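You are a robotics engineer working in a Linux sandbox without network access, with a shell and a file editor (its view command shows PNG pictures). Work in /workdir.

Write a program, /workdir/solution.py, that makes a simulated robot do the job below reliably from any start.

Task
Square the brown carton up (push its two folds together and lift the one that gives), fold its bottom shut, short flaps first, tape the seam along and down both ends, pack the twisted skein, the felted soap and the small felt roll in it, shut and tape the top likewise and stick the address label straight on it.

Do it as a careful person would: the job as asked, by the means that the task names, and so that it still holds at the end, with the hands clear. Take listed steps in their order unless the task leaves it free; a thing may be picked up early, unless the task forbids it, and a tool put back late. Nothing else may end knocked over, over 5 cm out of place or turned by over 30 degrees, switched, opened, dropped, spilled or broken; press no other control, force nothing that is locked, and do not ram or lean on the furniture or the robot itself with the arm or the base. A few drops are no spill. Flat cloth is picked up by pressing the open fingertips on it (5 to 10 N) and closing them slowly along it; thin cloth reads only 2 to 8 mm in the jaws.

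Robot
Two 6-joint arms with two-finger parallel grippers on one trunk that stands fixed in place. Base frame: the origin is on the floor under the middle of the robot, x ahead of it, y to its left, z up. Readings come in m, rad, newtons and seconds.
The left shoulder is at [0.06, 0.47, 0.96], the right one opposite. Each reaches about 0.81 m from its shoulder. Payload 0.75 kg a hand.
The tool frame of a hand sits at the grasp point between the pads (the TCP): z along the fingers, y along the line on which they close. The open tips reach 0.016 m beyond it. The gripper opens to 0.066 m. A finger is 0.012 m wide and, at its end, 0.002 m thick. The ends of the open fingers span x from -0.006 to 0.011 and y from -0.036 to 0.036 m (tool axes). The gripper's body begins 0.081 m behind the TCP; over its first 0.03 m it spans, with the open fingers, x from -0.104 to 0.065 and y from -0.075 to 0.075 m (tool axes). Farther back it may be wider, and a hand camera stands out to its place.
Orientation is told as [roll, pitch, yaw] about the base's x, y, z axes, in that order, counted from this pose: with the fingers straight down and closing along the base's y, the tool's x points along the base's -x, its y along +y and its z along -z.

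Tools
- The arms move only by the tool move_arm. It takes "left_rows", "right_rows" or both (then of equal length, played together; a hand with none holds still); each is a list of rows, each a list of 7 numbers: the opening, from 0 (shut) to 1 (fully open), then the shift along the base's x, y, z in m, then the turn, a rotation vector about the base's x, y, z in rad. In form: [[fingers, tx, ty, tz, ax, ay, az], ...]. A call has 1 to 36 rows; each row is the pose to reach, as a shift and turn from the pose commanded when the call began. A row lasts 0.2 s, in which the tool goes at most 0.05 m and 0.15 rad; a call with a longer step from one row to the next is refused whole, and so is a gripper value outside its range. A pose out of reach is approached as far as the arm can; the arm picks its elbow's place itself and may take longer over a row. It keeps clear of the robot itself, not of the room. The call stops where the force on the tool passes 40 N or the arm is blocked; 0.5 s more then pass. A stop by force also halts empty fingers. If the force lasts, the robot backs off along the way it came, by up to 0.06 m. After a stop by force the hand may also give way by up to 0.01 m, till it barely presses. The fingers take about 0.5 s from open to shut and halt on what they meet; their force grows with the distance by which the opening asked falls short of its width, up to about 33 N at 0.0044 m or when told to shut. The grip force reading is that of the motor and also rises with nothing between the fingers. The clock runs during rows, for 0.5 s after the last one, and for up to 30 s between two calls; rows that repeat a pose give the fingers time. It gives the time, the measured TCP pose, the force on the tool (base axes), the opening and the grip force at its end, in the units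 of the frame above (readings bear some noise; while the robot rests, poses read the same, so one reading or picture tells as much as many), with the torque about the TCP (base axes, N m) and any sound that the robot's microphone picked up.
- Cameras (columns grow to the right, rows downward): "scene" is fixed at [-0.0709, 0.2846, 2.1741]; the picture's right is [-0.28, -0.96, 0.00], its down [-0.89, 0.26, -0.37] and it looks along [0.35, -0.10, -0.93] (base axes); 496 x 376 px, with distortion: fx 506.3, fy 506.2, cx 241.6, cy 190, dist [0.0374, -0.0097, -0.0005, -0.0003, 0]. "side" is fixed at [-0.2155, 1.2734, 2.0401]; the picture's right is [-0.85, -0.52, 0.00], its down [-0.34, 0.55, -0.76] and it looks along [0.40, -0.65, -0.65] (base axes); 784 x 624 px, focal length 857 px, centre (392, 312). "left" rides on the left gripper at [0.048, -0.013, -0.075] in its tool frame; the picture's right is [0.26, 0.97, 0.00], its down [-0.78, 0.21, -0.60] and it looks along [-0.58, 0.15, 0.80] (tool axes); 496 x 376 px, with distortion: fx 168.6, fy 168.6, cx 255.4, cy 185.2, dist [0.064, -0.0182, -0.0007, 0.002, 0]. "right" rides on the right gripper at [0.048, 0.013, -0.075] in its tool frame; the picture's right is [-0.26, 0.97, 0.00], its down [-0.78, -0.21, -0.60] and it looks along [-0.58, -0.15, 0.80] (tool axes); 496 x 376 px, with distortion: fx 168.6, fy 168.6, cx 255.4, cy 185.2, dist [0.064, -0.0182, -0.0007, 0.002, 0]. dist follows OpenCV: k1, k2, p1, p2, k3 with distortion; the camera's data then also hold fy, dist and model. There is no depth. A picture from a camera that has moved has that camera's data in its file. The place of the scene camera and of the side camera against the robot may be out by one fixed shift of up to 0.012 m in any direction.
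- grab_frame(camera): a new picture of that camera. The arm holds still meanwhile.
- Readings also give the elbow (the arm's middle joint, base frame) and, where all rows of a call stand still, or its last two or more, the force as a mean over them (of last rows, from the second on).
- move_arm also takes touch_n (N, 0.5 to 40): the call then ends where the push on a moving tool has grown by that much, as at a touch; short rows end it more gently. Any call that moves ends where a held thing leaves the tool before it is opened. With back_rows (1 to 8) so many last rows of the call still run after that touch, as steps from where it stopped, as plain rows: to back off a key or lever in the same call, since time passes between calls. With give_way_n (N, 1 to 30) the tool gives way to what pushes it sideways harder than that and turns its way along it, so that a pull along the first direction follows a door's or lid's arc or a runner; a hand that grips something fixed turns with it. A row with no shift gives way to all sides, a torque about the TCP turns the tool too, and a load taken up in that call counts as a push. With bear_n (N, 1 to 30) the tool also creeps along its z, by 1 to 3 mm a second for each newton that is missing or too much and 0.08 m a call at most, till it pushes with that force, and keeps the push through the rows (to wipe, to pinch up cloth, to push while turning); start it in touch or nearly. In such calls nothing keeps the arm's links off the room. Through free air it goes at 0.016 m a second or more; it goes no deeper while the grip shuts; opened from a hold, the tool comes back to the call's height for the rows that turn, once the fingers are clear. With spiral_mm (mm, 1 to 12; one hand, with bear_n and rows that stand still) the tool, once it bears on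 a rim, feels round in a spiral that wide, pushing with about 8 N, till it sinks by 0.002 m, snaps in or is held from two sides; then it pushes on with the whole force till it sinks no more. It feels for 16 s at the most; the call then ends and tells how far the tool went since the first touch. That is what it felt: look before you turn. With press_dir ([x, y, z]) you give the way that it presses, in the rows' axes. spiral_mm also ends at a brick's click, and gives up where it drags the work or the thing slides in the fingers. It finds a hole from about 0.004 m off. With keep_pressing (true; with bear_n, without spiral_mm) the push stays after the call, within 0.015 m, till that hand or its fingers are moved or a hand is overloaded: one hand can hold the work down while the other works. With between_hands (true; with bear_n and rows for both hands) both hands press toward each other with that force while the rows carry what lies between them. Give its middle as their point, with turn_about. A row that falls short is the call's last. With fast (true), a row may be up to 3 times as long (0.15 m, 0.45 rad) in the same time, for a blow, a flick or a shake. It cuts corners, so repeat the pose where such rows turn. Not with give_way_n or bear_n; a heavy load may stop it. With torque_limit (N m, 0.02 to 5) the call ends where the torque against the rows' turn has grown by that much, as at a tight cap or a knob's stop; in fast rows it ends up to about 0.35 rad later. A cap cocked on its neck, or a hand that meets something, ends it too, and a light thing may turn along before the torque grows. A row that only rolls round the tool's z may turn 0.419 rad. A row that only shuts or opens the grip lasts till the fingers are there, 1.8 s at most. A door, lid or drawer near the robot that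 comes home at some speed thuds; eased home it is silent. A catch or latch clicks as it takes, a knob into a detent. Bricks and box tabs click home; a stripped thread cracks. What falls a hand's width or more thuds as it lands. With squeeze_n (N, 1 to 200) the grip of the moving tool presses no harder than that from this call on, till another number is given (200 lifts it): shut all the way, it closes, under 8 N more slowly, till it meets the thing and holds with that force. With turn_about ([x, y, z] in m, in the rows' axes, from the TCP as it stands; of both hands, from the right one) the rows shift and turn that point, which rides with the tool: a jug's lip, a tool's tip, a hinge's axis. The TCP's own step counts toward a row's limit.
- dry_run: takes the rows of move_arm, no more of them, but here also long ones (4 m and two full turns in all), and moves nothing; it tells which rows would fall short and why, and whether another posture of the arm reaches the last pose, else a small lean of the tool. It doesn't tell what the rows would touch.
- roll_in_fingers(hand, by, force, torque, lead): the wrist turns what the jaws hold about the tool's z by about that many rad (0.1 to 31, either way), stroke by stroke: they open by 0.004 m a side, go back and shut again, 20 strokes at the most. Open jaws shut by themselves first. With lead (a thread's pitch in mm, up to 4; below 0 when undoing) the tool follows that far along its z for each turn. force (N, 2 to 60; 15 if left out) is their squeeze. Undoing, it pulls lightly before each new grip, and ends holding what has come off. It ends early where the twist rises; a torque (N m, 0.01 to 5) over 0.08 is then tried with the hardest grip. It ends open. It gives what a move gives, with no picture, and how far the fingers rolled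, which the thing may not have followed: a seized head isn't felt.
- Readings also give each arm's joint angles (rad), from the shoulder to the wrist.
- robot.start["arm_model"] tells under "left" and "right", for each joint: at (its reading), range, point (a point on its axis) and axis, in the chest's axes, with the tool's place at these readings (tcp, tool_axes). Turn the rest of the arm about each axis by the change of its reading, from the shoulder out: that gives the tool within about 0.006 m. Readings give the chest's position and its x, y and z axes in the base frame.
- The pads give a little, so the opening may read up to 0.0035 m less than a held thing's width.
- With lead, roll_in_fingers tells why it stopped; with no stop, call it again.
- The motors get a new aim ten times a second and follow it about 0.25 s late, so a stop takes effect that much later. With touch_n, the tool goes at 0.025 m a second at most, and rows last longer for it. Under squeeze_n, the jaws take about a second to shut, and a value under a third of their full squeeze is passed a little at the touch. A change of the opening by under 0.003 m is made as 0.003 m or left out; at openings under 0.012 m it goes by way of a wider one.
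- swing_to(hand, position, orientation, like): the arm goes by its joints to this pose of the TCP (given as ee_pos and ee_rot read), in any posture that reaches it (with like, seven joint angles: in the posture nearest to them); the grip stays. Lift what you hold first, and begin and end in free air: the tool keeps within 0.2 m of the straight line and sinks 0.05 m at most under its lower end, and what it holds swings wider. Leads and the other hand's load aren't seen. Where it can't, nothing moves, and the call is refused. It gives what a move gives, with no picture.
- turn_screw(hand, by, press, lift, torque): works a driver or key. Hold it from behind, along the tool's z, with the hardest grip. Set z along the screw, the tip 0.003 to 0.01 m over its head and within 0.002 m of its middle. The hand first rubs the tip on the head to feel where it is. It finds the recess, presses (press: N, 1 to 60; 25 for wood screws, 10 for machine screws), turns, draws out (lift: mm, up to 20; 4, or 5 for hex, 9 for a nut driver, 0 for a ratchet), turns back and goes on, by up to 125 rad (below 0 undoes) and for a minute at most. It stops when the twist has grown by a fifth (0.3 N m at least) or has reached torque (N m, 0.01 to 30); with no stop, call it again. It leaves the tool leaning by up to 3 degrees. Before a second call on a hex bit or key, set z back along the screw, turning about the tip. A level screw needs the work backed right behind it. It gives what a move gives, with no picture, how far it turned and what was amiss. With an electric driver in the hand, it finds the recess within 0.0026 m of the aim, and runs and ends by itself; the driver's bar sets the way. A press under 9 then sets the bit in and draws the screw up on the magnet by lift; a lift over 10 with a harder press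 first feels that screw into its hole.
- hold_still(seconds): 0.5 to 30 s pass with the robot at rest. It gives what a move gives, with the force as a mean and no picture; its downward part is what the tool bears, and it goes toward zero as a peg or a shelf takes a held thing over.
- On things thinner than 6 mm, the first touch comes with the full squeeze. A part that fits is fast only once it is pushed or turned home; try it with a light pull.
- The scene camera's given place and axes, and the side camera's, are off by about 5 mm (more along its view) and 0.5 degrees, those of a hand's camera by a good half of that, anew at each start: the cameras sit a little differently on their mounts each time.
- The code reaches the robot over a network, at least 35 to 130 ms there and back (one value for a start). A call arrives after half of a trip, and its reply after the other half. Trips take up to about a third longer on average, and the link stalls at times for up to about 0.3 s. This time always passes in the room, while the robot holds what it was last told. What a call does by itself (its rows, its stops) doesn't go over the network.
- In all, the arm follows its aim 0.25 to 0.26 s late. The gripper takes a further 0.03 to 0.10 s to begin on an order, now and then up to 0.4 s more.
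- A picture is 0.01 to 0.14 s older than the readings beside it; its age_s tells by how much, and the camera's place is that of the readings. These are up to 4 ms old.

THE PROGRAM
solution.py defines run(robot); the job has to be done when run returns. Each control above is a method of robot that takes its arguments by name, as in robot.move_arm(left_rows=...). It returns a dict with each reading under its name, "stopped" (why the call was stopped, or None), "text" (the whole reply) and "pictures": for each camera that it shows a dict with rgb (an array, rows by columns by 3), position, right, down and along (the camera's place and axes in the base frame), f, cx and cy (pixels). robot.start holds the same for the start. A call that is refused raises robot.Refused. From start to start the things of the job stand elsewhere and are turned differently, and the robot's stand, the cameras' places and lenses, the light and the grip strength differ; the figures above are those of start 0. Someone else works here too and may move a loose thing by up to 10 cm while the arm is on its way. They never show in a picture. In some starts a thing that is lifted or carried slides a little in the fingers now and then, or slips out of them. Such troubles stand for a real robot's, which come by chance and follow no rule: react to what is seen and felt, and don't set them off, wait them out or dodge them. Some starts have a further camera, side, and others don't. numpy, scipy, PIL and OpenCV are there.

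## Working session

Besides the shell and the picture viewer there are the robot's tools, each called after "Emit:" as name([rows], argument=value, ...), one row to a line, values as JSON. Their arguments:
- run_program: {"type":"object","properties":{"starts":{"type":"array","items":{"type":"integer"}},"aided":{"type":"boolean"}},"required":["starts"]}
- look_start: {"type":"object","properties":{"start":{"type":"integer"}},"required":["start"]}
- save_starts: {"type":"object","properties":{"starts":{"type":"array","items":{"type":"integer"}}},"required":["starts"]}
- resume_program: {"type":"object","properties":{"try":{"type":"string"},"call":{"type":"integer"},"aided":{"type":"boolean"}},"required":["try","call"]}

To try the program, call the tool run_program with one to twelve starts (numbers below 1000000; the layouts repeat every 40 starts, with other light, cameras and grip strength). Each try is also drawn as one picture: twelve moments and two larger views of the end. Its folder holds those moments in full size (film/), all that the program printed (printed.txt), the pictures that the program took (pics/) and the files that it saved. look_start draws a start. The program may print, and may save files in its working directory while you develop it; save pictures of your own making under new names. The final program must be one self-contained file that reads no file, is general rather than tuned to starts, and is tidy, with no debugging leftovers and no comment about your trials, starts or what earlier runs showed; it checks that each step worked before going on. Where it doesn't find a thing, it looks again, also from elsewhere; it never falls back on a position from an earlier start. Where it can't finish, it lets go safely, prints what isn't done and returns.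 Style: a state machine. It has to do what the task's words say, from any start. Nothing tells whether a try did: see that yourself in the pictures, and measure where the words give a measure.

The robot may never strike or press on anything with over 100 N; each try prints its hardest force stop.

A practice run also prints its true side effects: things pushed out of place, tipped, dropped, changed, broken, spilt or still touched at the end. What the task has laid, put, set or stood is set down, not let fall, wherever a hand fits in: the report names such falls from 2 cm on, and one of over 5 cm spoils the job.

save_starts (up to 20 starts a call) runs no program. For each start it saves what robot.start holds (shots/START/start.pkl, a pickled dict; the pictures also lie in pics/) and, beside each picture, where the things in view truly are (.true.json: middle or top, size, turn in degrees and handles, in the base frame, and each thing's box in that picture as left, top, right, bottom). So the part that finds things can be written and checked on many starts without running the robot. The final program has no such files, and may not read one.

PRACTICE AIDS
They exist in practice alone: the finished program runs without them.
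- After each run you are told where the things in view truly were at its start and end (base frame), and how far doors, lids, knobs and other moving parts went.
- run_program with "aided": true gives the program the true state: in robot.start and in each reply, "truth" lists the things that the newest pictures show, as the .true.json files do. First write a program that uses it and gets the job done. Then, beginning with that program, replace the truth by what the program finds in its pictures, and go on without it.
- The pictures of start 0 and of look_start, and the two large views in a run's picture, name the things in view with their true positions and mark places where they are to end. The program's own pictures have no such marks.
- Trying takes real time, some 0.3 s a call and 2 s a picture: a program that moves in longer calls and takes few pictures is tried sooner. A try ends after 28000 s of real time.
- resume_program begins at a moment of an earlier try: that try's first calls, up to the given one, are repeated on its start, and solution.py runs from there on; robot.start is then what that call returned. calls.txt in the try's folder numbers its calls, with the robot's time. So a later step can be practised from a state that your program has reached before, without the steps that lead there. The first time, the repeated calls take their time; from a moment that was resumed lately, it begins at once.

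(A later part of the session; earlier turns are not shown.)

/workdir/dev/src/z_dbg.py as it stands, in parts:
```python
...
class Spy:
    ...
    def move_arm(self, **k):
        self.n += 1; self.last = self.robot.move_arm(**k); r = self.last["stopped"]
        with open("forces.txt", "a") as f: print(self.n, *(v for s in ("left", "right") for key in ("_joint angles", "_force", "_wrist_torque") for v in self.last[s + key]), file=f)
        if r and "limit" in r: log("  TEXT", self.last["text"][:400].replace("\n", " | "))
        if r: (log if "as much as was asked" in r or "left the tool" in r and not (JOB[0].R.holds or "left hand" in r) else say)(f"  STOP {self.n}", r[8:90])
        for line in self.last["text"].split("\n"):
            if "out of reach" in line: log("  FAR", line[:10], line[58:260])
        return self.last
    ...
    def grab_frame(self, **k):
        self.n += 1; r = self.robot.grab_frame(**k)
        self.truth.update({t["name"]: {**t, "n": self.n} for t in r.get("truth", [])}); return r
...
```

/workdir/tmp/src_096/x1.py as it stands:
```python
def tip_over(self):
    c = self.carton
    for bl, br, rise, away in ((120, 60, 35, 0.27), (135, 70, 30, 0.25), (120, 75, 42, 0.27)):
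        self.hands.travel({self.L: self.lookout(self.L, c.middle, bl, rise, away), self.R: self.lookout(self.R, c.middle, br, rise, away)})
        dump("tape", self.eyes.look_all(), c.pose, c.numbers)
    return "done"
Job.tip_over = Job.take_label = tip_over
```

View /workdir/tmp/a.png

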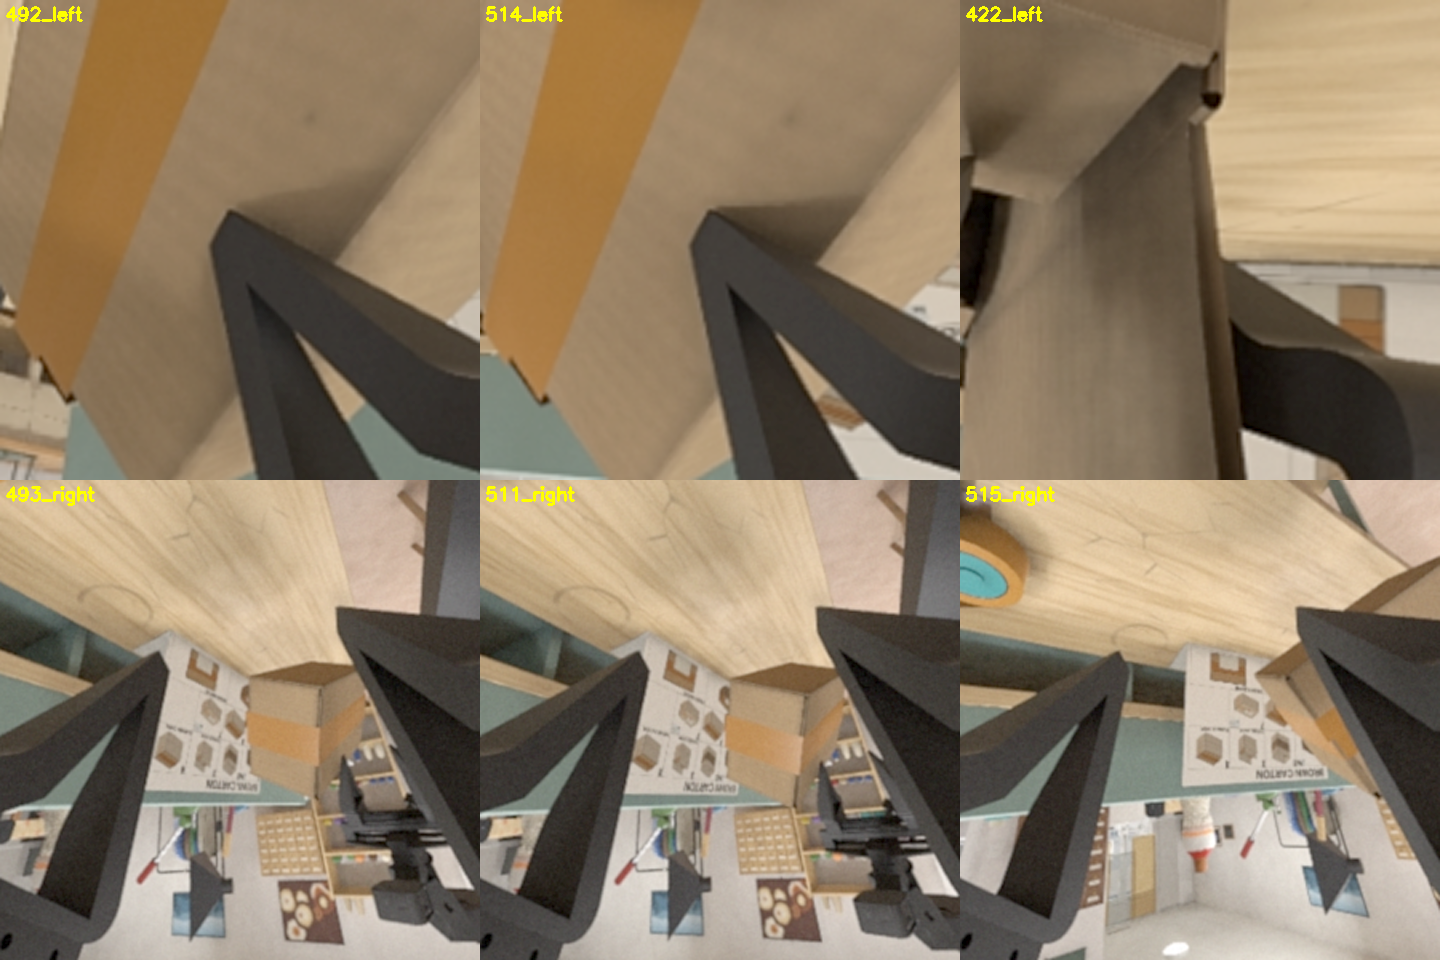

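```bash
cd /workdir && cat runs/154_start140/pics/481_right.json | cut -c1-600; echo; sed -n '438,475p' runs/154_start140/calls.txt | tr '\n' ';'; echo; cat dev/src/x1.py; cat dev/mk.sh
```

```text
{"position": [0.069, 0.0739, 0.9339], "right": [-0.3647, 0.2573, -0.8949], "down": [-0.8024, 0.4007, 0.4422], "along": [0.4723, 0.8794, 0.0603], "f": 168.6, "cx": 255.4, "cy": 185.2, "fy": 168.6, "dist": [0.064, -0.0182, -0.0007, 0.002, 0], "model": "radial", "age_s": 0.032}

438 777.4 s move_arm;439 777.5 s grab_frame;440 778.6 s move_arm;441 778.7 s grab_frame;442 779.9 s move_arm;443 780.0 s grab_frame;444 780.9 s move_arm;445 781.0 s grab_frame;446 781.9 s move_arm;447 782.0 s grab_frame;448 783.3 s move_arm;449 783.4 s grab_frame;450 784.8 s move_arm;451 789.9 s move_arm;452 792.5 s move_arm;453 792.6 s grab_frame;454 797.1 s move_arm;455 800.8 s move_arm;456 802.3 s move_arm;457 804.5 s move_arm;458 810.7 s move_arm;459 810.8 s grab_frame;460 810.9 s grab_frame;461 811.0 s grab_frame;462 817.5 s move_arm;463 817.6 s grab_frame;464 817.8 s grab_frame;465 817.9 s grab_frame;466 825.0 s move_arm;467 825.1 s grab_frame;468 825.2 s grab_frame;469 825.4 s grab_frame;470 830.6 s move_arm;471 831.7 s move_arm;472 833.3 s move_arm;473 834.7 s move_arm;474 835.7 s move_arm;475 837.3 s move_arm;
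def tape(self):
    global say
    R = self.R; say0, say = say, log
    self.hands.enter(R, [(0.0,)], lambda: self.taping(self.seat), ["carton", "hand"])
    def to(q):
        for _ in range(3):
            try:
                n = int(np.abs(q - R.aim_q).max() / 0.02) + 1
                self.go({R: [R.pose(R.aim_q + (q - R.aim_q) * k / n) for k in range(1, n + 1)]}, free=True); self.hands.settle(R, within=0.004); return
            except Stopped: say0("slow stop")
    q = vec(0.22, 0.66, 0.97, 1.0, 0.98, -0.84)
    for d, ease in (((0.04, -0.06, 0.0, -0.095, -0.01, 0.04), 0), ((0.04, -0.06, 0.0, -0.095, -0.01, 0.04), 1), ((0, -0.06, 0, 0, 0, 0), 0), ((0, -0.03, 0, 0, 0, 0), 0), ((0, -0.06, 0.02, 0, 0, 0), 0), ((0, -0.06, -0.02, 0, 0, 0), 0), ((0, -0.03, 0.06, 0, 0, 0), 0),
                    ((0, 0, 0, -0.1, 0, 0), 0), ((0.02, 0, 0, -0.095, 0, 0.04), 0)):
        to(q + vec(0, -0.02, 0.03, 0, 0, 0)); to(q); z0 = R.tip
        ks = np.cumsum([0.15, 0.4, 0.7, 1, 1, 1] if ease else [1, 1, 1, 1])
        t0 = self.hands.robot.last["time_s"]
        try:
            self.go({R: [R.pose(q + k * vec(*d)) for k in ks]}, step=0.06, swing=0.2); r = "."
        except Stopped as e:
            r = str(e)[8:20] + str(e)[85:] + " | ".join(l for l in self.hands.robot.last["text"].split("\n")[17:])[:300]
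        say0(d, ease, r, (R.q - q).round(2), round(self.hands.robot.last["time_s"] - t0, 1))
    return "done"
Job.tape = tape
#!/bin/bash
# usage: mk.sh '{"stop":"state"}' [extra.py]  builds the debug program;  mk.sh final   builds the plain one
cd /workdir/dev/src
if [ "$1" = final ]; then cat a_base.py b_eyes.py c_job.py d_run.py > /workdir/solution.py
else echo "$1" > /workdir/tmp/cfg.json; cat a_base.py b_eyes.py c_job.py d_run.py z_dbg.py $2 > /workdir/solution.py; fi
python3 -m py_compile /workdir/solution.py
```

```bash
cd /workdir && cat > solution.py <<'EOF'
import numpy as np
def show(tag, r):
    t = {x["name"]: x for x in r.get("truth", [])} if isinstance(r.get("truth"), list) else {}
    print(tag, r.get("left_ee_pos"), r.get("left_ee_rot"), r.get("left_force"), r.get("left_width"), r.get("stopped"), [(k, v.get("middle")) for k, v in t.items() if k in ("brown carton", "brown carton back top flap")])
def run(robot):
    show("start", robot.start)
    show("pic", robot.grab_frame(camera="left"))
    show("scene", robot.grab_frame(camera="scene"))
    show("up", robot.move_arm(left_rows=[[0, 0, 0, 0.01 * k, 0, 0, 0] for k in range(1, 6)]))
    show("pic", robot.grab_frame(camera="left"))
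    show("scene", robot.grab_frame(camera="scene"))
EOF
```

```text
(no output)
```

Emit:
resume_program(try="154_start140", call=451, aided=true)

```text
start 140: the program ran to its end; ended at 792 s after 5 calls; force stops 0; side effects: order gun is still touched; picture: runs/155_start140/film.png
truly, at the start (base frame, m): brown carton middle [0.403, 0.141, 0.742], turned -80.0 degrees; twisted skein middle [0.425, 0.315, 0.758], turned 170.0 degrees; brown carton inside top [0.359, 0.134, 0.813], turned -80.0 degrees; felted soap middle [0.438, 0.415, 0.756], turned 77.0 degrees; small felt roll middle [0.551, 0.406, 0.759], turned -90.0 degrees; address label middle [0.406, -0.417, 0.815], turned -109.0 degrees; brown carton back bottom flap middle [0.341, -0.011, 0.751], turned to 0.0 degrees (shut 90.0, open 0.0); brown carton back wall middle [0.426, 0.003, 0.751], turned to 178.0 degrees (shut 90.0, open 0.0); brown carton front bottom flap middle [0.317, 0.127, 0.742], turned to 0.0 degrees (shut 90.0, open 0.0); brown carton left bottom flap middle [0.315, 0.162, 0.748], turned to 0.0 degrees (shut 90.0, open 0.0); brown carton left wall middle [0.397, 0.176, 0.748], turned to 2.0 degrees (shut 90.0, open 0.0); brown carton left top flap middle [0.478, 0.19, 0.748], turned to 0.0 degrees (shut 90.0, open 0.0); brown carton back top flap middle [0.511, 0.018, 0.751], turned to 0.0 degrees (shut 90.0, open 0.0); leaflet middle [0.661, 0.308, 0.887], turned -86.0 degrees; brown carton front top flap middle [0.488, 0.156, 0.742], turned to 0.0 degrees (shut 90.0, open 0.0); teal tape gun middle [0.505, -0.255, 0.769], turned -3.0 degrees
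truly, at the end (base frame, m): brown carton middle [0.346, -0.046, 0.792], turned 151.0 degrees; twisted skein middle [0.336, -0.006, 0.766], turned 149.0 degrees; brown carton inside top [0.381, 0.017, 0.748], turned 151.0 degrees; felted soap middle [0.375, 0.053, 0.762], turned 151.0 degrees; small felt roll middle [0.347, 0.026, 0.792], turned -28.0 degrees; address label middle [0.406, -0.417, 0.815], turned -109.0 degrees; brown carton back top flap middle [0.393, 0.052, 0.843], turned to 90.3 degrees (shut 90.0, open 0.0); brown carton back wall middle [0.41, 0.083, 0.792], turned to 92.8 degrees (shut 90.0, open 0.0); brown carton left top flap middle [0.44, -0.017, 0.839], turned to 90.0 degrees (shut 90.0, open 0.0); teal tape gun middle [0.25, 0.092, 1.09], turned -27.0 degrees; brown carton front top flap middle [0.364, -0.015, 0.843], turned to 90.3 degrees (shut 90.0, open 0.0); brown carton back bottom flap middle [0.393, 0.052, 0.742], turned to 90.0 degrees (shut 90.0, open 0.0); brown carton left wall middle [0.472, -0.033, 0.792], turned to 87.2 degrees (shut 90.0, open 0.0); brown carton left bottom flap middle [0.44, -0.017, 0.745], turned to 89.7 degrees (shut 90.0, open 0.0); brown carton right wall middle [0.285, 0.07, 0.792], turned to 87.2 degrees (shut 90.0, open 0.0); brown carton front bottom flap middle [0.364, -0.015, 0.742], turned to 90.0 degrees (shut 90.0, open 0.0)
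truly, parts that move: brown carton back bottom flap turns from 90 (shut) to 0 (open) degrees: 0 at the start, 0 to 90.3 on the way, 90 at the end; brown carton back wall turns from 90 (shut) to 0 (open) degrees: 178 at the start, 45 to 178 on the way, 92.8 at the end; brown carton front bottom flap turns from 90 (shut) to 0 (open) degrees: 0 at the start, -4.4 to 90.6 on the way, 90 at the end; brown carton left bottom flap turns from 90 (shut) to 0 (open) degrees: 0 at the start, -2 to 103.9 on the way, 89.7 at the end; brown carton left wall turns from 90 (shut) to 0 (open) degrees: 2 at the start, 2 to 135 on the way, 87.2 at the end; brown carton left top flap turns from 90 (shut) to 0 (open) degrees: 0 at the start, -2.2 to 157.5 on the way, 90 at the end; brown carton back top flap turns from 90 (shut) to 0 (open) degrees: 0 at the start, -34.3 to 90.3 on the way, 90.3 at the end; brown carton front top flap turns from 90 (shut) to 0 (open) degrees: 0 at the start, -36.4 to 90.4 on the way, 90.3 at the end
start [0.4297, 0.0608, 0.862] [-0.836, 0.016, -0.525] [1.5, -0.9, 14.2] 0.0 None [('brown carton', None), ('brown carton back top flap', None)]
pic None None None None None [('brown carton', None), ('brown carton back top flap', None)]
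scene None None None None None [('brown carton', None), ('brown carton back top flap', None)]
up [0.4222, 0.0696, 0.8761] [-0.806, 0.08, -0.531] [1.3, -0.4, -4.7] 0.0 None [('brown carton', None), ('brown carton back top flap', None)]
pic None None None None None [('brown carton', None), ('brown carton back top flap', None)]
scene None None None None None [('brown carton', None), ('brown carton back top flap', None)]
```

Emit:
resume_program(try="154_start140", call=452, aided=true)

```text
start 140: the program ran to its end; ended at 795 s after 5 calls; force stops 0; side effects: order back top is still touched; order gun is still touched; picture: runs/156_start140/film.png
truly, at the start (base frame, m): brown carton middle [0.403, 0.141, 0.742], turned -80.0 degrees; twisted skein middle [0.425, 0.315, 0.758], turned 170.0 degrees; brown carton inside top [0.359, 0.134, 0.813], turned -80.0 degrees; felted soap middle [0.438, 0.415, 0.756], turned 77.0 degrees; small felt roll middle [0.551, 0.406, 0.759], turned -90.0 degrees; address label middle [0.406, -0.417, 0.815], turned -109.0 degrees; brown carton back bottom flap middle [0.341, -0.011, 0.751], turned to 0.0 degrees (shut 90.0, open 0.0); brown carton back wall middle [0.426, 0.003, 0.751], turned to 178.0 degrees (shut 90.0, open 0.0); brown carton front bottom flap middle [0.317, 0.127, 0.742], turned to 0.0 degrees (shut 90.0, open 0.0); brown carton left bottom flap middle [0.315, 0.162, 0.748], turned to 0.0 degrees (shut 90.0, open 0.0); brown carton left wall middle [0.397, 0.176, 0.748], turned to 2.0 degrees (shut 90.0, open 0.0); brown carton left top flap middle [0.478, 0.19, 0.748], turned to 0.0 degrees (shut 90.0, open 0.0); brown carton back top flap middle [0.511, 0.018, 0.751],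 turned to 0.0 degrees (shut 90.0, open 0.0); leaflet middle [0.661, 0.308, 0.887], turned -86.0 degrees; brown carton front top flap middle [0.488, 0.156, 0.742], turned to 0.0 degrees (shut 90.0, open 0.0); teal tape gun middle [0.505, -0.255, 0.769], turned -3.0 degrees
truly, at the end (base frame, m): address label middle [0.406, -0.417, 0.815], turned -109.0 degrees; brown carton back top flap middle [0.439, 0.118, 0.937], turned to 90.3 degrees (shut 90.0, open 0.0); brown carton back wall middle [0.464, 0.162, 0.902], turned to 92.8 degrees (shut 90.0, open 0.0); brown carton left top flap middle [0.487, 0.052, 0.919], turned to 90.0 degrees (shut 90.0, open 0.0); teal tape gun middle [0.25, 0.092, 1.09], turned -27.0 degrees; brown carton front top flap middle [0.411, 0.056, 0.911], turned to 90.3 degrees (shut 90.0, open 0.0); brown carton right top flap middle [0.364, 0.124, 0.922], turned to 90.0 degrees (shut 90.0, open 0.0); brown carton left wall middle [0.527, 0.05, 0.875], turned to 87.2 degrees (shut 90.0, open 0.0); brown carton right wall middle [0.34, 0.155, 0.879], turned to 87.2 degrees (shut 90.0, open 0.0); leaflet middle [0.665, 0.309, 0.887], turned -87.0 degrees; label printer plug middle [0.802, 0.18, 0.995], turned 90.0 degrees; label printer cord middle [0.866, 0.153, 0.899]; bobbin winder plug middle [0.802, 0.36, 0.995], turned 90.0 degrees
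truly, parts that move: brown carton back bottom flap turns from 90 (shut) to 0 (open) degrees: 0 at the start, 0 to 0 on the way, 0 at the end; brown carton back wall turns from 90 (shut) to 0 (open) degrees: 178 at the start, 92.8 to 178 on the way, 92.8 at the end; brown carton front bottom flap turns from 90 (shut) to 0 (open) degrees: 0 at the start, 0 to 0 on the way, 0 at the end; brown carton left bottom flap turns from 90 (shut) to 0 (open) degrees: 0 at the start, 0 to 0 on the way, 0 at the end; brown carton left wall turns from 90 (shut) to 0 (open) degrees: 2 at the start, 2 to 87.2 on the way, 87.2 at the end; brown carton left top flap turns from 90 (shut) to 0 (open) degrees: 0 at the start, 0 to 90.1 on the way, 90 at the end; brown carton back top flap turns from 90 (shut) to 0 (open) degrees: 0 at the start, 0 to 90.3 on the way, 90.3 at the end; brown carton front top flap turns from 90 (shut) to 0 (open) degrees: 0 at the start, 0 to 90.3 on the way, 90.3 at the end
start [0.4667, 0.1324, 0.9126] [-0.824, 0.012, -0.541] [1.2, -0.8, -5.8] 0.066 None [('brown carton', None), ('brown carton back top flap', None)]
pic None None None None None [('brown carton', None), ('brown carton back top flap', None)]
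scene None None None None None [('brown carton back top flap', None)]
up [0.4694, 0.1322, 0.9603] [-0.819, 0.012, -0.538] [1.6, -0.5, -7.7] 0.0 None [('brown carton back top flap', None)]
pic None None None None None [('brown carton back top flap', None)]
scene None None None None None [('brown carton back top flap', None)]
```

```bash
cd /workdir && cat dev/src/a_base.py
```

```text
"""Squares, tapes, packs, shuts and labels a carton with two arms.

Lengths are in metres, forces in newtons and angles in degrees, except joint angles and rotation vectors (rad).
"""
import collections
import contextlib
import functools
import itertools
import math
import re

import cv2
import numpy as np
from scipy.optimize import least_squares
from scipy.spatial.transform import Rotation

X, Y, Z = np.eye(3)
NONE = np.zeros(3)
DOWN = np.diag([-1.0, 1.0, -1.0])
TIP, JAWS = 0.016, 0.066
TABLE = 0.74
LONG, SHORT, HIGH, FLAP, BOARD = 0.21, 0.14, 0.101, 0.07, 0.0035


class Trouble(Exception):
    """A step cannot be finished."""


class Stopped(Trouble):
    """The robot ended a motion early."""


# ---------------------------------------------------------------- geometry

def vec(*a):
    return np.array(a, float)


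def norm(v):
    return math.sqrt(np.dot(v, v))


def unit(v):
    return np.asarray(v, float) / norm(v)


def units(v):
    return v / (np.linalg.norm(v, axis=-1, keepdims=True) + 1e-12)


def sin(degrees):
    return math.sin(math.radians(degrees))


def cos(degrees):
    return math.cos(math.radians(degrees))


def ramp(x, x0, x1, y0, y1):
    return float(np.interp(x, [x0, x1], [y0, y1]))


def turn(rv):
    return cv2.Rodrigues(np.asarray(rv, float))[0]


def rot(axis, degrees):
    return turn(unit(axis) * math.radians(degrees))


def rotvec(R):
    return Rotation.from_matrix(R).as_rotvec()


def heading(degrees):
    return vec(cos(degrees), sin(degrees), 0)


def azimuth(v):
    return math.degrees(math.atan2(v[1], v[0]))


def wrap(angle, period=360.0):
    return (angle + period / 2) % period - period / 2


def level(p, z=TABLE):
    return vec(p[0], p[1], z)


def lean(toward, tilt, roll=0.0):
    """Tool axes with the fingers tilted from straight down toward a heading, then rolled."""
    return rot(Z, toward) @ rot(Y, -tilt) @ DOWN @ rot(Z, roll)


def tip_at(point, R, grip=None, push=None):
    """A way point that puts the middle between the fingertips at a point."""
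    return point - TIP * R[:, 2], R, grip, push


def block(middle, yaw, size):
    """An obstacle: middle, axes and half sizes."""
    return np.asarray(middle, float), rot(Z, yaw), np.asarray(size, float) / 2


def between(low, high):
    return block(np.add(low, high) / 2, 0, np.subtract(high, low))


def depths(balls, blocks):
    """How deep the balls (rows of x, y, z, radius) reach into each of the blocks."""
    found = []
    for middle, axes, half in blocks:
        out = np.abs((balls[:, :3] - middle) @ axes) - half
        gap = np.linalg.norm(np.maximum(out, 0), axis=1) + np.minimum(out.max(axis=1), 0) - balls[:, 3]
        found.append(max(0.0, -gap.min()))
    return np.array(found)


def overlap(balls, blocks):
    return depths(balls, blocks).max(initial=0.0)


# ---------------------------------------------------------------- arms

class Arm:
    """Kinematics, corrected readings and the running command of one arm."""

    JOINTS = [0, 1, 3, 4, 5, 6]
    FRICTION = vec(0.0018, 0.0104, 0.0068, 0.0039, 0.0031, 0.0031)
    SAG = vec(0.0, 0.0375, 0.0174, 0.006, 0.051, 0.0)
    GIVE = 1 / vec(70, 250, 230, 80, 150, 80)
    BODY = np.array([[0, y, -0.095, 0.02] for y in (-0.06, -0.03, 0, 0.03, 0.06)]
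                    + [[0, 0, z, 0.042] for z in (-0.125, -0.16, -0.2)]
                    + [[0.05, 0, -0.088, 0.018], [-0.06, 0, -0.115, 0.028], [-0.095, 0, -0.112, 0.028]])

    def __init__(self, name, start):
        self.name, self.side = name, 1 if name == "left" else -1
        model, chest = start["arm_model"][name], np.array(start["chest position"])
        self.q0 = np.array(model["at"])[self.JOINTS]
        self.range = np.array(model["range"])[self.JOINTS]
        self.points = np.array(model["point"])[self.JOINTS] + chest
        self.axes = np.array([unit(model["axis"][k]) for k in self.JOINTS])
        self.p0 = np.array(model["tcp"]) + chest
        self.R0 = Rotation.from_matrix(np.array(model["tool_axes"]).T).as_matrix()
        tcp, _, points, axes = self.fk(np.zeros(6))
        self.shoulder, self.upper = points[1], points[2] - points[1]
        self.fore, self.hand = norm(points[4] - points[2]), norm(tcp - points[4])
        self.signs = np.sign(axes.sum(axis=1))
        self.offset, self.shift = np.zeros(6), np.zeros(3)
        self.grip, self.drag, self.push, self.load = 1.0, np.zeros(6), NONE, np.zeros((0, 4))
        self.holds = None
        self.read(start)
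        self.adopt()
        self.cmd = self.command(self.p, self.R, self.q)

    def read(self, reply):
        self.raw = (np.array(reply[self.name + "_ee_pos"], float),
                    Rotation.from_euler("xyz", reply[self.name + "_ee_rot"]).as_matrix() @ DOWN,
                    np.array(reply[self.name + "_joint angles"], float)[self.JOINTS])
        self.force = np.array(reply[self.name + "_force"], float)
        self.width = reply[self.name + "_width"]
        self.correct()

    def correct(self):
        """The true pose: the joints stand off their readings by fixed amounts."""
        p, R, q = self.raw
        self.q = q + self.offset
        (p0, R0), (p1, R1) = self.fk(q)[:2], self.fk(self.q)[:2]
        self.p, self.R = p + p1 - p0 + self.shift, R1 @ R0.T @ R

    def adopt(self):
        """Take the measured pose as the aim."""
        self.aim, self.aim_q = (self.p.copy(), self.R.copy()), self.q.copy()

    @property
    def tip(self):
        return self.p + TIP * self.R[:, 2]

    @property
    def miss(self):
        return norm(self.p - self.aim[0]) + 0.05 * norm(rotvec(self.R @ self.aim[1].T))

    def range_to(self, place):
        """The level distance from the shoulder."""
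        return norm(place[:2] - self.shoulder[:2])

    def fk(self, q):
        R, t, points, axes = np.eye(3), NONE, np.empty((6, 3)), np.empty((6, 3))
        for k in range(6):
            points[k], axes[k] = R @ self.points[k] + t, R @ self.axes[k]
            R = R @ turn(self.axes[k] * (q[k] - self.q0[k]))
            t = points[k] - R @ self.points[k]
        return R @ self.p0 + t, R @ self.R0, points, axes

    def pose(self, q):
        p, R = self.fk(q)[:2]
        return p + self.shift, R

    def postures(self, p, R):
        """Both sets of joint angles that give this pose, and how far the wrist is beyond full stretch."""
        reach = p - self.shift - self.hand * R[:, 2] - self.shoulder
        upper, fore = norm(self.upper), self.fore
        beyond = norm(reach) - 0.982 * (upper + fore)
        span = norm(reach) - max(beyond, 0.0)
        bend = math.acos(max(-1.0, (span ** 2 - upper ** 2 - fore ** 2) / (2 * upper * fore)))
        slope = math.acos(reach[2] / norm(reach)) - math.atan2(fore * math.sin(bend), upper + fore * math.cos(bend))
        waist, crank = math.atan2(reach[1], reach[0]), math.atan2(self.upper[0], self.upper[2])
        M = turn(-Y * (slope + bend)) @ turn(-Z * waist) @ R
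        roll, spin = math.atan2(M[1, 2], M[0, 2]), math.atan2(M[2, 1], -M[2, 0])
        pitch = math.atan2(math.hypot(M[0, 2], M[1, 2]), M[2, 2])
        both = [vec(waist, slope - crank, bend + crank, roll + k * math.pi, pitch * (1 - 2 * k), spin + k * math.pi)
                for k in (0, 1)]
        return [wrap(q * self.signs, 2 * math.pi) for q in both], beyond

    def droop(self, p, R):
        """The shoulder's angle at this pose."""
        return self.postures(p, R)[0][0][1]

    def eased(self, elbow):
        """The pose with this angle of the elbow and the shoulder as it is, in which the fingers still point at their aim."""
        (p, R), wrist = self.aim, self.fk(np.r_[self.aim_q[:2], elbow, self.aim_q[3:]])[2][4] + self.shift
        return wrist + self.hand * unit(p - wrist), turn(np.cross(R[:, 2], unit(p - wrist))) @ R

    def follow(self, p, R, near):
        """The posture nearest to a given one, whatever the joints' ranges."""
        both, beyond = self.postures(p, R)
        return near + min((wrap(q - near, 2 * math.pi) for q in both), key=norm), beyond

    def room(self, q):
        """How far each joint is from the end of its range."""
        return np.minimum(q - self.offset - self.range[:, 0], self.range[:, 1] - q + self.offset)

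    def ik(self, p, R, near=None):
        """The posture for a pose, and by how much it fails to give it."""
        q, beyond = self.follow(p, R, self.aim_q if near is None else near)
        inside = np.clip(q, *(self.range.T + self.offset))
        return inside, max(beyond, 0.0) + 0.2 * norm(q - inside)

    def command(self, p, R, q):
        """The pose to ask for, so that the soft joints come to rest at p, R."""
        at, axes_now, points, axes = self.fk(q)
        lever = np.cross(axes, at - 0.1 * axes_now[:, 2] - points) @ Z
        dq = self.drag + self.SAG * lever + self.GIVE * (np.cross(axes, at - points) @ self.push) - self.offset
        there, axes_there = self.fk(q + dq)[:2]
        return p - self.shift + there - at, axes_there @ axes_now.T @ R

    def hardest(self, direction):
        """The push that takes the command as far from the tool as the robot allows without calling it blocked."""
        at, _, points, axes = self.fk(self.q)
        levers = np.cross(axes, at - points)
        return 0.072 / norm(self.GIVE * (levers @ direction) @ levers)

    def row(self, p, R, gain):
        """Advance the aim to p, R and give the pose to ask for."""
        q, miss = self.ik(p, R)
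        if miss > 0.002:
            p, R = self.pose(q)
        self.drag = np.clip(self.drag + gain * (q - self.aim_q), -self.FRICTION, self.FRICTION)
        self.aim, self.aim_q = (p, R), q
        return self.command(p, R, q)

    def halt(self, row, reset):
        """A stop leaves the command on the row's line as far along as the tool got, or resets it to hold the tool there."""
        (p0, _), (p1, R1) = row
        along = unit(p1 - p0) if norm(p1 - p0) > 1e-5 else NONE
        self.push = NONE
        self.adopt()
        self.cmd = p0 + along * np.clip(np.dot(self.raw[0] - p0, along), 0.0, norm(p1 - p0)), R1
        if reset:
            self.cmd = self.command(self.p, self.R, self.q)

    def shrugs_off(self, why, goal):
        """Whether a stop on the way to a goal is harmless: a row out of reach, a low shoulder that sticks as it rises, or the loss of nothing."""
        stuck = "force on the tool" in why and self.q[1] > max(0.75, self.droop(*goal[:2]) + 0.03)
        short = "out of reach" in why and "would meet" not in why
        return self.name + " hand" in why and (stuck or short or "left the tool" in why and not self.holds)

    def learn(self, gain):
        """In free air, what the tool misses its aim by is put down to the command."""
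        (p, R), (cp, cR) = self.aim, self.cmd
        self.cmd = cp + gain * (self.p - p), turn(gain * rotvec(self.R @ R.T)) @ cR

    def steer(self, axis, point=NONE):
        """Likewise, but only along one axis and for a point that rides with the tool; the next move makes it good."""
        miss = 0.7 * np.dot(self.p + self.R @ point - self.aim[0] - self.aim[1] @ point, axis) * axis
        self.cmd, self.aim = ((p + miss, R) for p, R in (self.cmd, self.aim))
        self.aim_q = self.ik(*self.aim)[0]

    def balls(self, p, R, grip=None):
        """The hand as balls; with an opening also its fingers and what they hold."""
        local = self.BODY
        if grip is not None:
            fingers = [[0.002, k * (grip * JAWS / 2 + y), z, r] for k in (1, -1)
                       for y, z, r in ((0.002, 0.01, 0.007), (0.006, -0.012, 0.013), (0.012, -0.04, 0.022))]
            local = np.vstack([local, fingers, self.load])
        return np.column_stack([p + local[:, :3] @ R.T, local[:, 3]])

    def blocks(self):
        """The hand and forearm, where they are aimed, as obstacles for the other arm."""
        p, R = self.aim
        points = self.fk(self.aim_q)[2]
        spans = [((-0.02, -0.077, -0.115), (0.02, 0.077, -0.076)), ((-0.12, -0.025, -0.14), (0.066, 0.025, -0.08)),
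                 ((-0.04, -0.04, -0.24), (0.04, 0.04, -0.1)),
                 ((-0.02, -0.02 - self.grip * JAWS / 2, -0.08), (0.025, 0.02 + self.grip * JAWS / 2, -0.02))]
        hand = [(p + R @ np.add(low, high) / 2, R, np.subtract(high, low) / 2) for low, high in spans]
        return hand + [block(points[4] + (points[2] - points[4]) * k, 0, [0.07] * 3) for k in (0.2, 0.4, 0.6)]

    def strain(self, poses, q):
        """What it costs in reach, joint room and turning of the wrist to lead the tool from a posture through these poses."""
        worst, turned = 0.0, 0.0
        for p, R, *_ in poses:
            last, (q, beyond) = q, self.follow(p, R, q)
            tight = np.maximum(0.0, 0.2 - self.room(q))
            worst = max(worst, 100 * max(0.0, beyond) + 10 * max(0.0, beyond + 0.052) + 20 * np.dot(tight, tight)
                        + np.interp(abs(q[4]), [0, 0.25, 0.5], [1.7, 0.2, 0]))
            turned += abs(q[3] - last[3])
        return worst + 0.1 * turned

    def rate(self, poses):
        """The least cost of these poses, with that of getting to the posture to begin in; and that posture."""
        return min(((self.strain(poses, q) + 0.03 * norm(q - self.aim_q) + 0.2 * (q[4] * self.aim_q[4] < 0) + 0.5 * (q[4] < 0), q)
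                    for q in self.postures(*poses[0][:2])[0]), key=lambda rated: rated[0])


class Hands:
    """Moves one arm or both through way points, each (position, axes, opening, push); None keeps a part."""

    PACE = vec(16, 16, 14, 9, 10, 9)

    def __init__(self, robot):
        self.robot, self.heard = robot, ""
        self.L, self.R = Arm("left", robot.start), Arm("right", robot.start)
        self.solid = {"table": [between((0.15, -1, 0), (1, 1, TABLE))],
                      "stand": [between((-0.5, -0.7, 0), (0.195, 0.7, 0.862))],
                      "shoulders": [block(arm.shoulder - 0.04 * Z, 0, (0.16, 0.16, 0.2)) for arm in (self.L, self.R)]}

    def other(self, arm):
        return self.R if arm is self.L else self.L

    @staticmethod
    def fill(ways, now, step, swing):
        """Cut the ways into rows of equal number.

        A shoulder starts to rise gently, and stays slow while its arm is stretched, or its strain would read as a blow.
        """
        rows, speed = {arm: [] for arm in ways}, 0.0
        for i in range(max(map(len, ways.values()))):
            goal = {}
            for arm, way in ways.items():
                given = (*way[min(i, len(way) - 1)], None, None, None)
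                goal[arm] = tuple(old if new is None else new for old, new in zip(now[arm], given))
            turns = {arm: rotvec(goal[arm][1] @ now[arm][1].T) for arm in ways}
            n = max(max(norm(goal[arm][0] - now[arm][0]) / step, norm(turns[arm]) / swing,
                        norm(goal[arm][3] - now[arm][3]) / 2.5) for arm in ways)
            rise = max(1e-9, *(arm.droop(*now[arm][:2]) - arm.droop(*goal[arm][:2]) for arm in ways))
            shares, fastest = [], ramp(max(arm.postures(*now[arm][:2])[1] for arm in ways), -0.06, -0.025, 0.09, 0.022)
            while sum(shares) < 1 - 1e-6:
                speed = min(rise / max(n, 1.0), speed + 0.012, fastest)
                shares.append(speed / rise)
            for arm in ways:
                (p, R, _, push), (target, _, grip, pushed) = now[arm], goal[arm]
                rows[arm] += [(p + (target - p) * k, turn(turns[arm] * k) @ R, grip, push + (pushed - push) * k)
                              for k in np.cumsum(shares) / sum(shares)]
            now = goal
        return rows

    def play(self, rows, gain):
        """Send rows to the robot. Where it ends the call early, gives the reason and the number of the last row played."""
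        asked, lists = {arm: [arm.cmd] for arm in (self.L, self.R)}, {}
        for arm in rows:
            lists[arm.name + "_rows"] = []
            for p, axes, arm.grip, arm.push in rows[arm]:
                (cp, cR), (lp, lR) = arm.row(p, axes, gain), asked[arm][-1]
                shift, rv = cp - lp, rotvec(cR @ lR.T)
                cp = lp + shift / max(1.0, norm(shift) / 0.049)
                cR = turn(rv / max(1.0, norm(rv) / 0.147)) @ lR
                asked[arm].append((cp, cR))
                lists[arm.name + "_rows"].append([float(v) for v in (arm.grip, *(cp - arm.cmd[0]), *rotvec(cR @ arm.cmd[1].T))])
            arm.cmd = asked[arm][-1]
        reply = self.robot.move_arm(**lists)
        self.note(reply)
        short = re.search(r"\w+ hand out of reach.*", reply["text"])
        why = reply["stopped"] or short and max(arm.miss for arm in rows) > 0.012 and short.group()
        if not why:
            return None, None
        played = int((re.findall(r"row (\d+)", why) or [1])[0])
        for arm, poses in asked.items():
            arm.halt(poses[played - 1:played + 1] if arm in rows else poses * 2, "measured one" in why)
            arm.grip = rows[arm][played - 1][2] if arm in rows else arm.grip
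        return why, played - 1

    def go(self, ways, step=0.03, swing=0.11, free=False, gain=5.0, patience=3):
        """Raises Stopped where the robot ends the motion early for a reason that matters. free: the hands end in free air."""
        ways = {arm: [way] if isinstance(way, tuple) else list(way) for arm, way in ways.items()}
        now = {arm: (*arm.aim, arm.grip, arm.push) for arm in (self.L, self.R)}
        rows = self.fill(ways, now, step, swing)
        for first in range(0, max(map(len, rows.values())), 36):
            why, last = self.play({arm: rows[arm][first:first + 36] for arm in ways}, gain)
            if why:
                rest = {arm: rows[arm][first + last + 1:] or rows[arm][-1:] if arm in ways else [now[arm]] for arm in now}
                if not (patience and any(arm.shrugs_off(why, rest[arm][0]) for arm in now)):
                    raise Stopped(why)
                self.go(rest, step, swing, False, gain, patience - 1)
                break
        if free:
            for arm in ways:
                arm.learn(0.5)

    def note(self, reply):
        self.L.read(reply)
        self.R.read(reply)
        self.heard += "".join(re.findall(r"heard:(.*)", reply["text"]))

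    def jaws(self, arms, grip, push=None):
        """Open or shut the fingers where they stand; a hard squeeze may count as a block, and is then finished."""
        for arm in arms:
            arm.holds, arm.load = None, np.zeros((0, 4))
        for _ in range(2):
            with contextlib.suppress(Stopped):
                return self.go({arm: [(None, None, grip, push)] * 4 for arm in arms})

    def settle(self, *arms, within=0.0015):
        """Correct hands that are in free air till they rest at their aims."""
        for _ in range(3):
            off = [arm for arm in arms if arm.miss > within]
            if not off:
                return
            for arm in off:
                arm.learn(0.9)
                arm.aim_q = arm.ik(arm.p, arm.R)[0]
            self.go({arm: arm.aim for arm in off}, gain=12.0)

    def creep(self, goals, steps):
        """Move level in short steps, and correct the height after each."""
        starts = {arm: arm.aim[0] for arm in goals}
        for k in np.arange(1, steps + 1) / steps:
            self.go({arm: (level(starts[arm] + k * (p - starts[arm]), p[2]), *more) for arm, (p, *more) in goals.items()}, step=0.004)
            for arm in goals:
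                arm.steer(Z)

    def lower(self, arm, depth):
        """Go down in steps by at most this much, till the hand lags because something bears it."""
        lag = arm.p[2] - arm.aim[0][2]
        for _ in range(round(depth / 0.007)):
            self.go({arm: (arm.aim[0] - 0.007 * Z,)})
            if arm.p[2] - arm.aim[0][2] > lag + 0.005:
                return

    def obstacles(self, arm, ignore=()):
        found = [] if "hand" in ignore else self.other(arm).blocks()
        return found + [b for name, blocks in self.solid.items() if name not in ignore for b in blocks]

    def sample(self, arm, way):
        return self.fill({arm: way}, {arm: (*way[0][:2], arm.grip, NONE)}, 0.05, 0.25)[arm]

    def rate(self, arm, way, ignore=()):
        """What a way costs in reach, joint room and overlap of the hand's body with things."""
        poses = self.sample(arm, way)
        cost, first = arm.rate(poses)
        balls = np.vstack([arm.balls(p, R) for p, R, *_ in poses])
        return cost + 80 * overlap(balls, self.obstacles(arm, ignore)), first

    def choose(self, arm, options, way_for, ignore=()):
        """Of options (dislike, arguments for way_for), the arguments of the cheapest way, its posture and its cost."""
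        best = None
        for dislike, *arguments in sorted(options, key=lambda o: o[0]):
            if best and dislike >= best[2]:
                break
            cost, first = self.rate(arm, way_for(*arguments), ignore)
            if not best or dislike + cost < best[2]:
                best = arguments, first, dislike + cost
        return best

    def enter(self, arm, options, way_for, ignore=()):
        """Travel to the first point of the cheapest way and give its arguments."""
        arguments, first, _ = self.choose(arm, options, way_for, ignore)
        self.travel({arm: way_for(*arguments)[0]}, {arm: first})
        return arguments

    def route(self, arm, goal, q, grip):
        """Postures that lead to q with least overlap: directly, over higher points or by the arm's own side."""
        blocks, widest = self.obstacles(arm), max(grip, arm.grip)

        def raised(pose, near, up, back):
            back = max(back, 1.2 * arm.postures(pose[0] + up * Z, pose[1])[1] + 0.02)
            return arm.ik(pose[0] + up * Z + back * unit(level(arm.shoulder - pose[0], 0)), pose[1], near)[0]

        def steps(stops, pace):
            out = []
            for a, b in zip([arm.aim_q] + stops, stops):
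                n = max(1, math.ceil(np.abs((b - a) * pace).max()))
                out += [a + (b - a) * k / n for k in range(1, n + 1)]
            return out

        def reach(postures):
            return depths(np.vstack([arm.balls(*arm.pose(s), widest) for s in postures]) + vec(0, 0, 0, 0.02), blocks)

        lifts = ((0.08, 0.0), (0.16, 0.06))
        starts = [[]] + [[raised(arm.aim, arm.aim_q, *lift)] for lift in lifts]
        ends = [[]] + [[raised(goal, q, *lift)] for lift in lifts]
        aside = np.r_[arm.ik(vec(0.3, 0.36 * arm.side, 1.1), lean(0, 20))[0][:3], (arm.aim_q + q)[3:] / 2]
        routes = [a + middle + b + [q] for middle in ([], [aside]) for a in starts for b in ends]
        best, unavoidable = None, reach([arm.aim_q, q])
        for stops in sorted(routes, key=lambda stops: len(steps(stops, self.PACE))):
            depth = (reach(steps(stops, self.PACE)) - unavoidable).max()
            if not best or depth < best[0] - 0.002:
                best = depth, stops
            if depth < 0.002:
                break
        return steps(best[1], self.PACE)

    def flip(self, arm, q):
        """Rows cannot lead the wrist through its straight position, but a swing by the joints can. Tells whether it did."""
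        p, R = arm.command(*arm.pose(q), q)
        try:
            reply = self.robot.swing_to(hand=arm.name, position=p.tolist(), like=np.insert(q - arm.offset, 2, 0.0).tolist(),
                                        orientation=Rotation.from_matrix(R @ DOWN).as_euler("xyz").tolist())
        except self.robot.Refused:
            return False
        self.note(reply)
        arm.aim, arm.aim_q, arm.cmd = arm.pose(q), q, (p, R)
        if reply["stopped"]:
            arm.halt([arm.cmd] * 2, True)
            raise Stopped(reply["stopped"])
        return True

    def flip_aside(self, arm):
        """Bend the wrist the other way high up on the arm's own side."""
        before = np.r_[arm.ik(vec(0.4, 0.4 * arm.side, 1.2), lean(0, 50))[0][:3], 0, 0.3 * np.sign(arm.aim_q[4]), 0]
        self.travel({arm: arm.pose(before)}, {arm: before})
        if not self.flip(arm, before * vec(1, 1, 1, 1, -1, 1)):
            raise Stopped(f"the {arm.name} wrist does not swing over")

    def travel(self, goals, postures=None):
        """Go by the joints to way points in free air."""
        ways = {}
        for arm, goal in goals.items():
            p, R, grip, push = (*goal, None, None)[:4]
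            q = arm.ik(p, R, (postures or {}).get(arm, arm.rate([goal])[1]))[0]
            route = [arm.aim_q] + self.route(arm, goal, q, arm.grip if grip is None else grip)
            ways[arm] = [(*arm.pose(s), grip, push) for s in route]
            if q[4] * arm.aim_q[4] < 0:
                bends = np.sign(q[4]) * np.array(route)[:, 4]
                before = max(np.flatnonzero(bends < -0.3), default=0)
                after = min(before + np.flatnonzero(bends[before:] > 0.3), default=len(route) - 1)
                self.go({arm: ways[arm][:before + 1]}, step=0.045, swing=0.14)
                if not self.flip(arm, route[after]):
                    self.flip_aside(arm)
                    return self.travel(goals, {**(postures or {}), arm: q})
                ways[arm] = ways[arm][after:]
        self.go(ways, step=0.045, swing=0.14, free=True)
```

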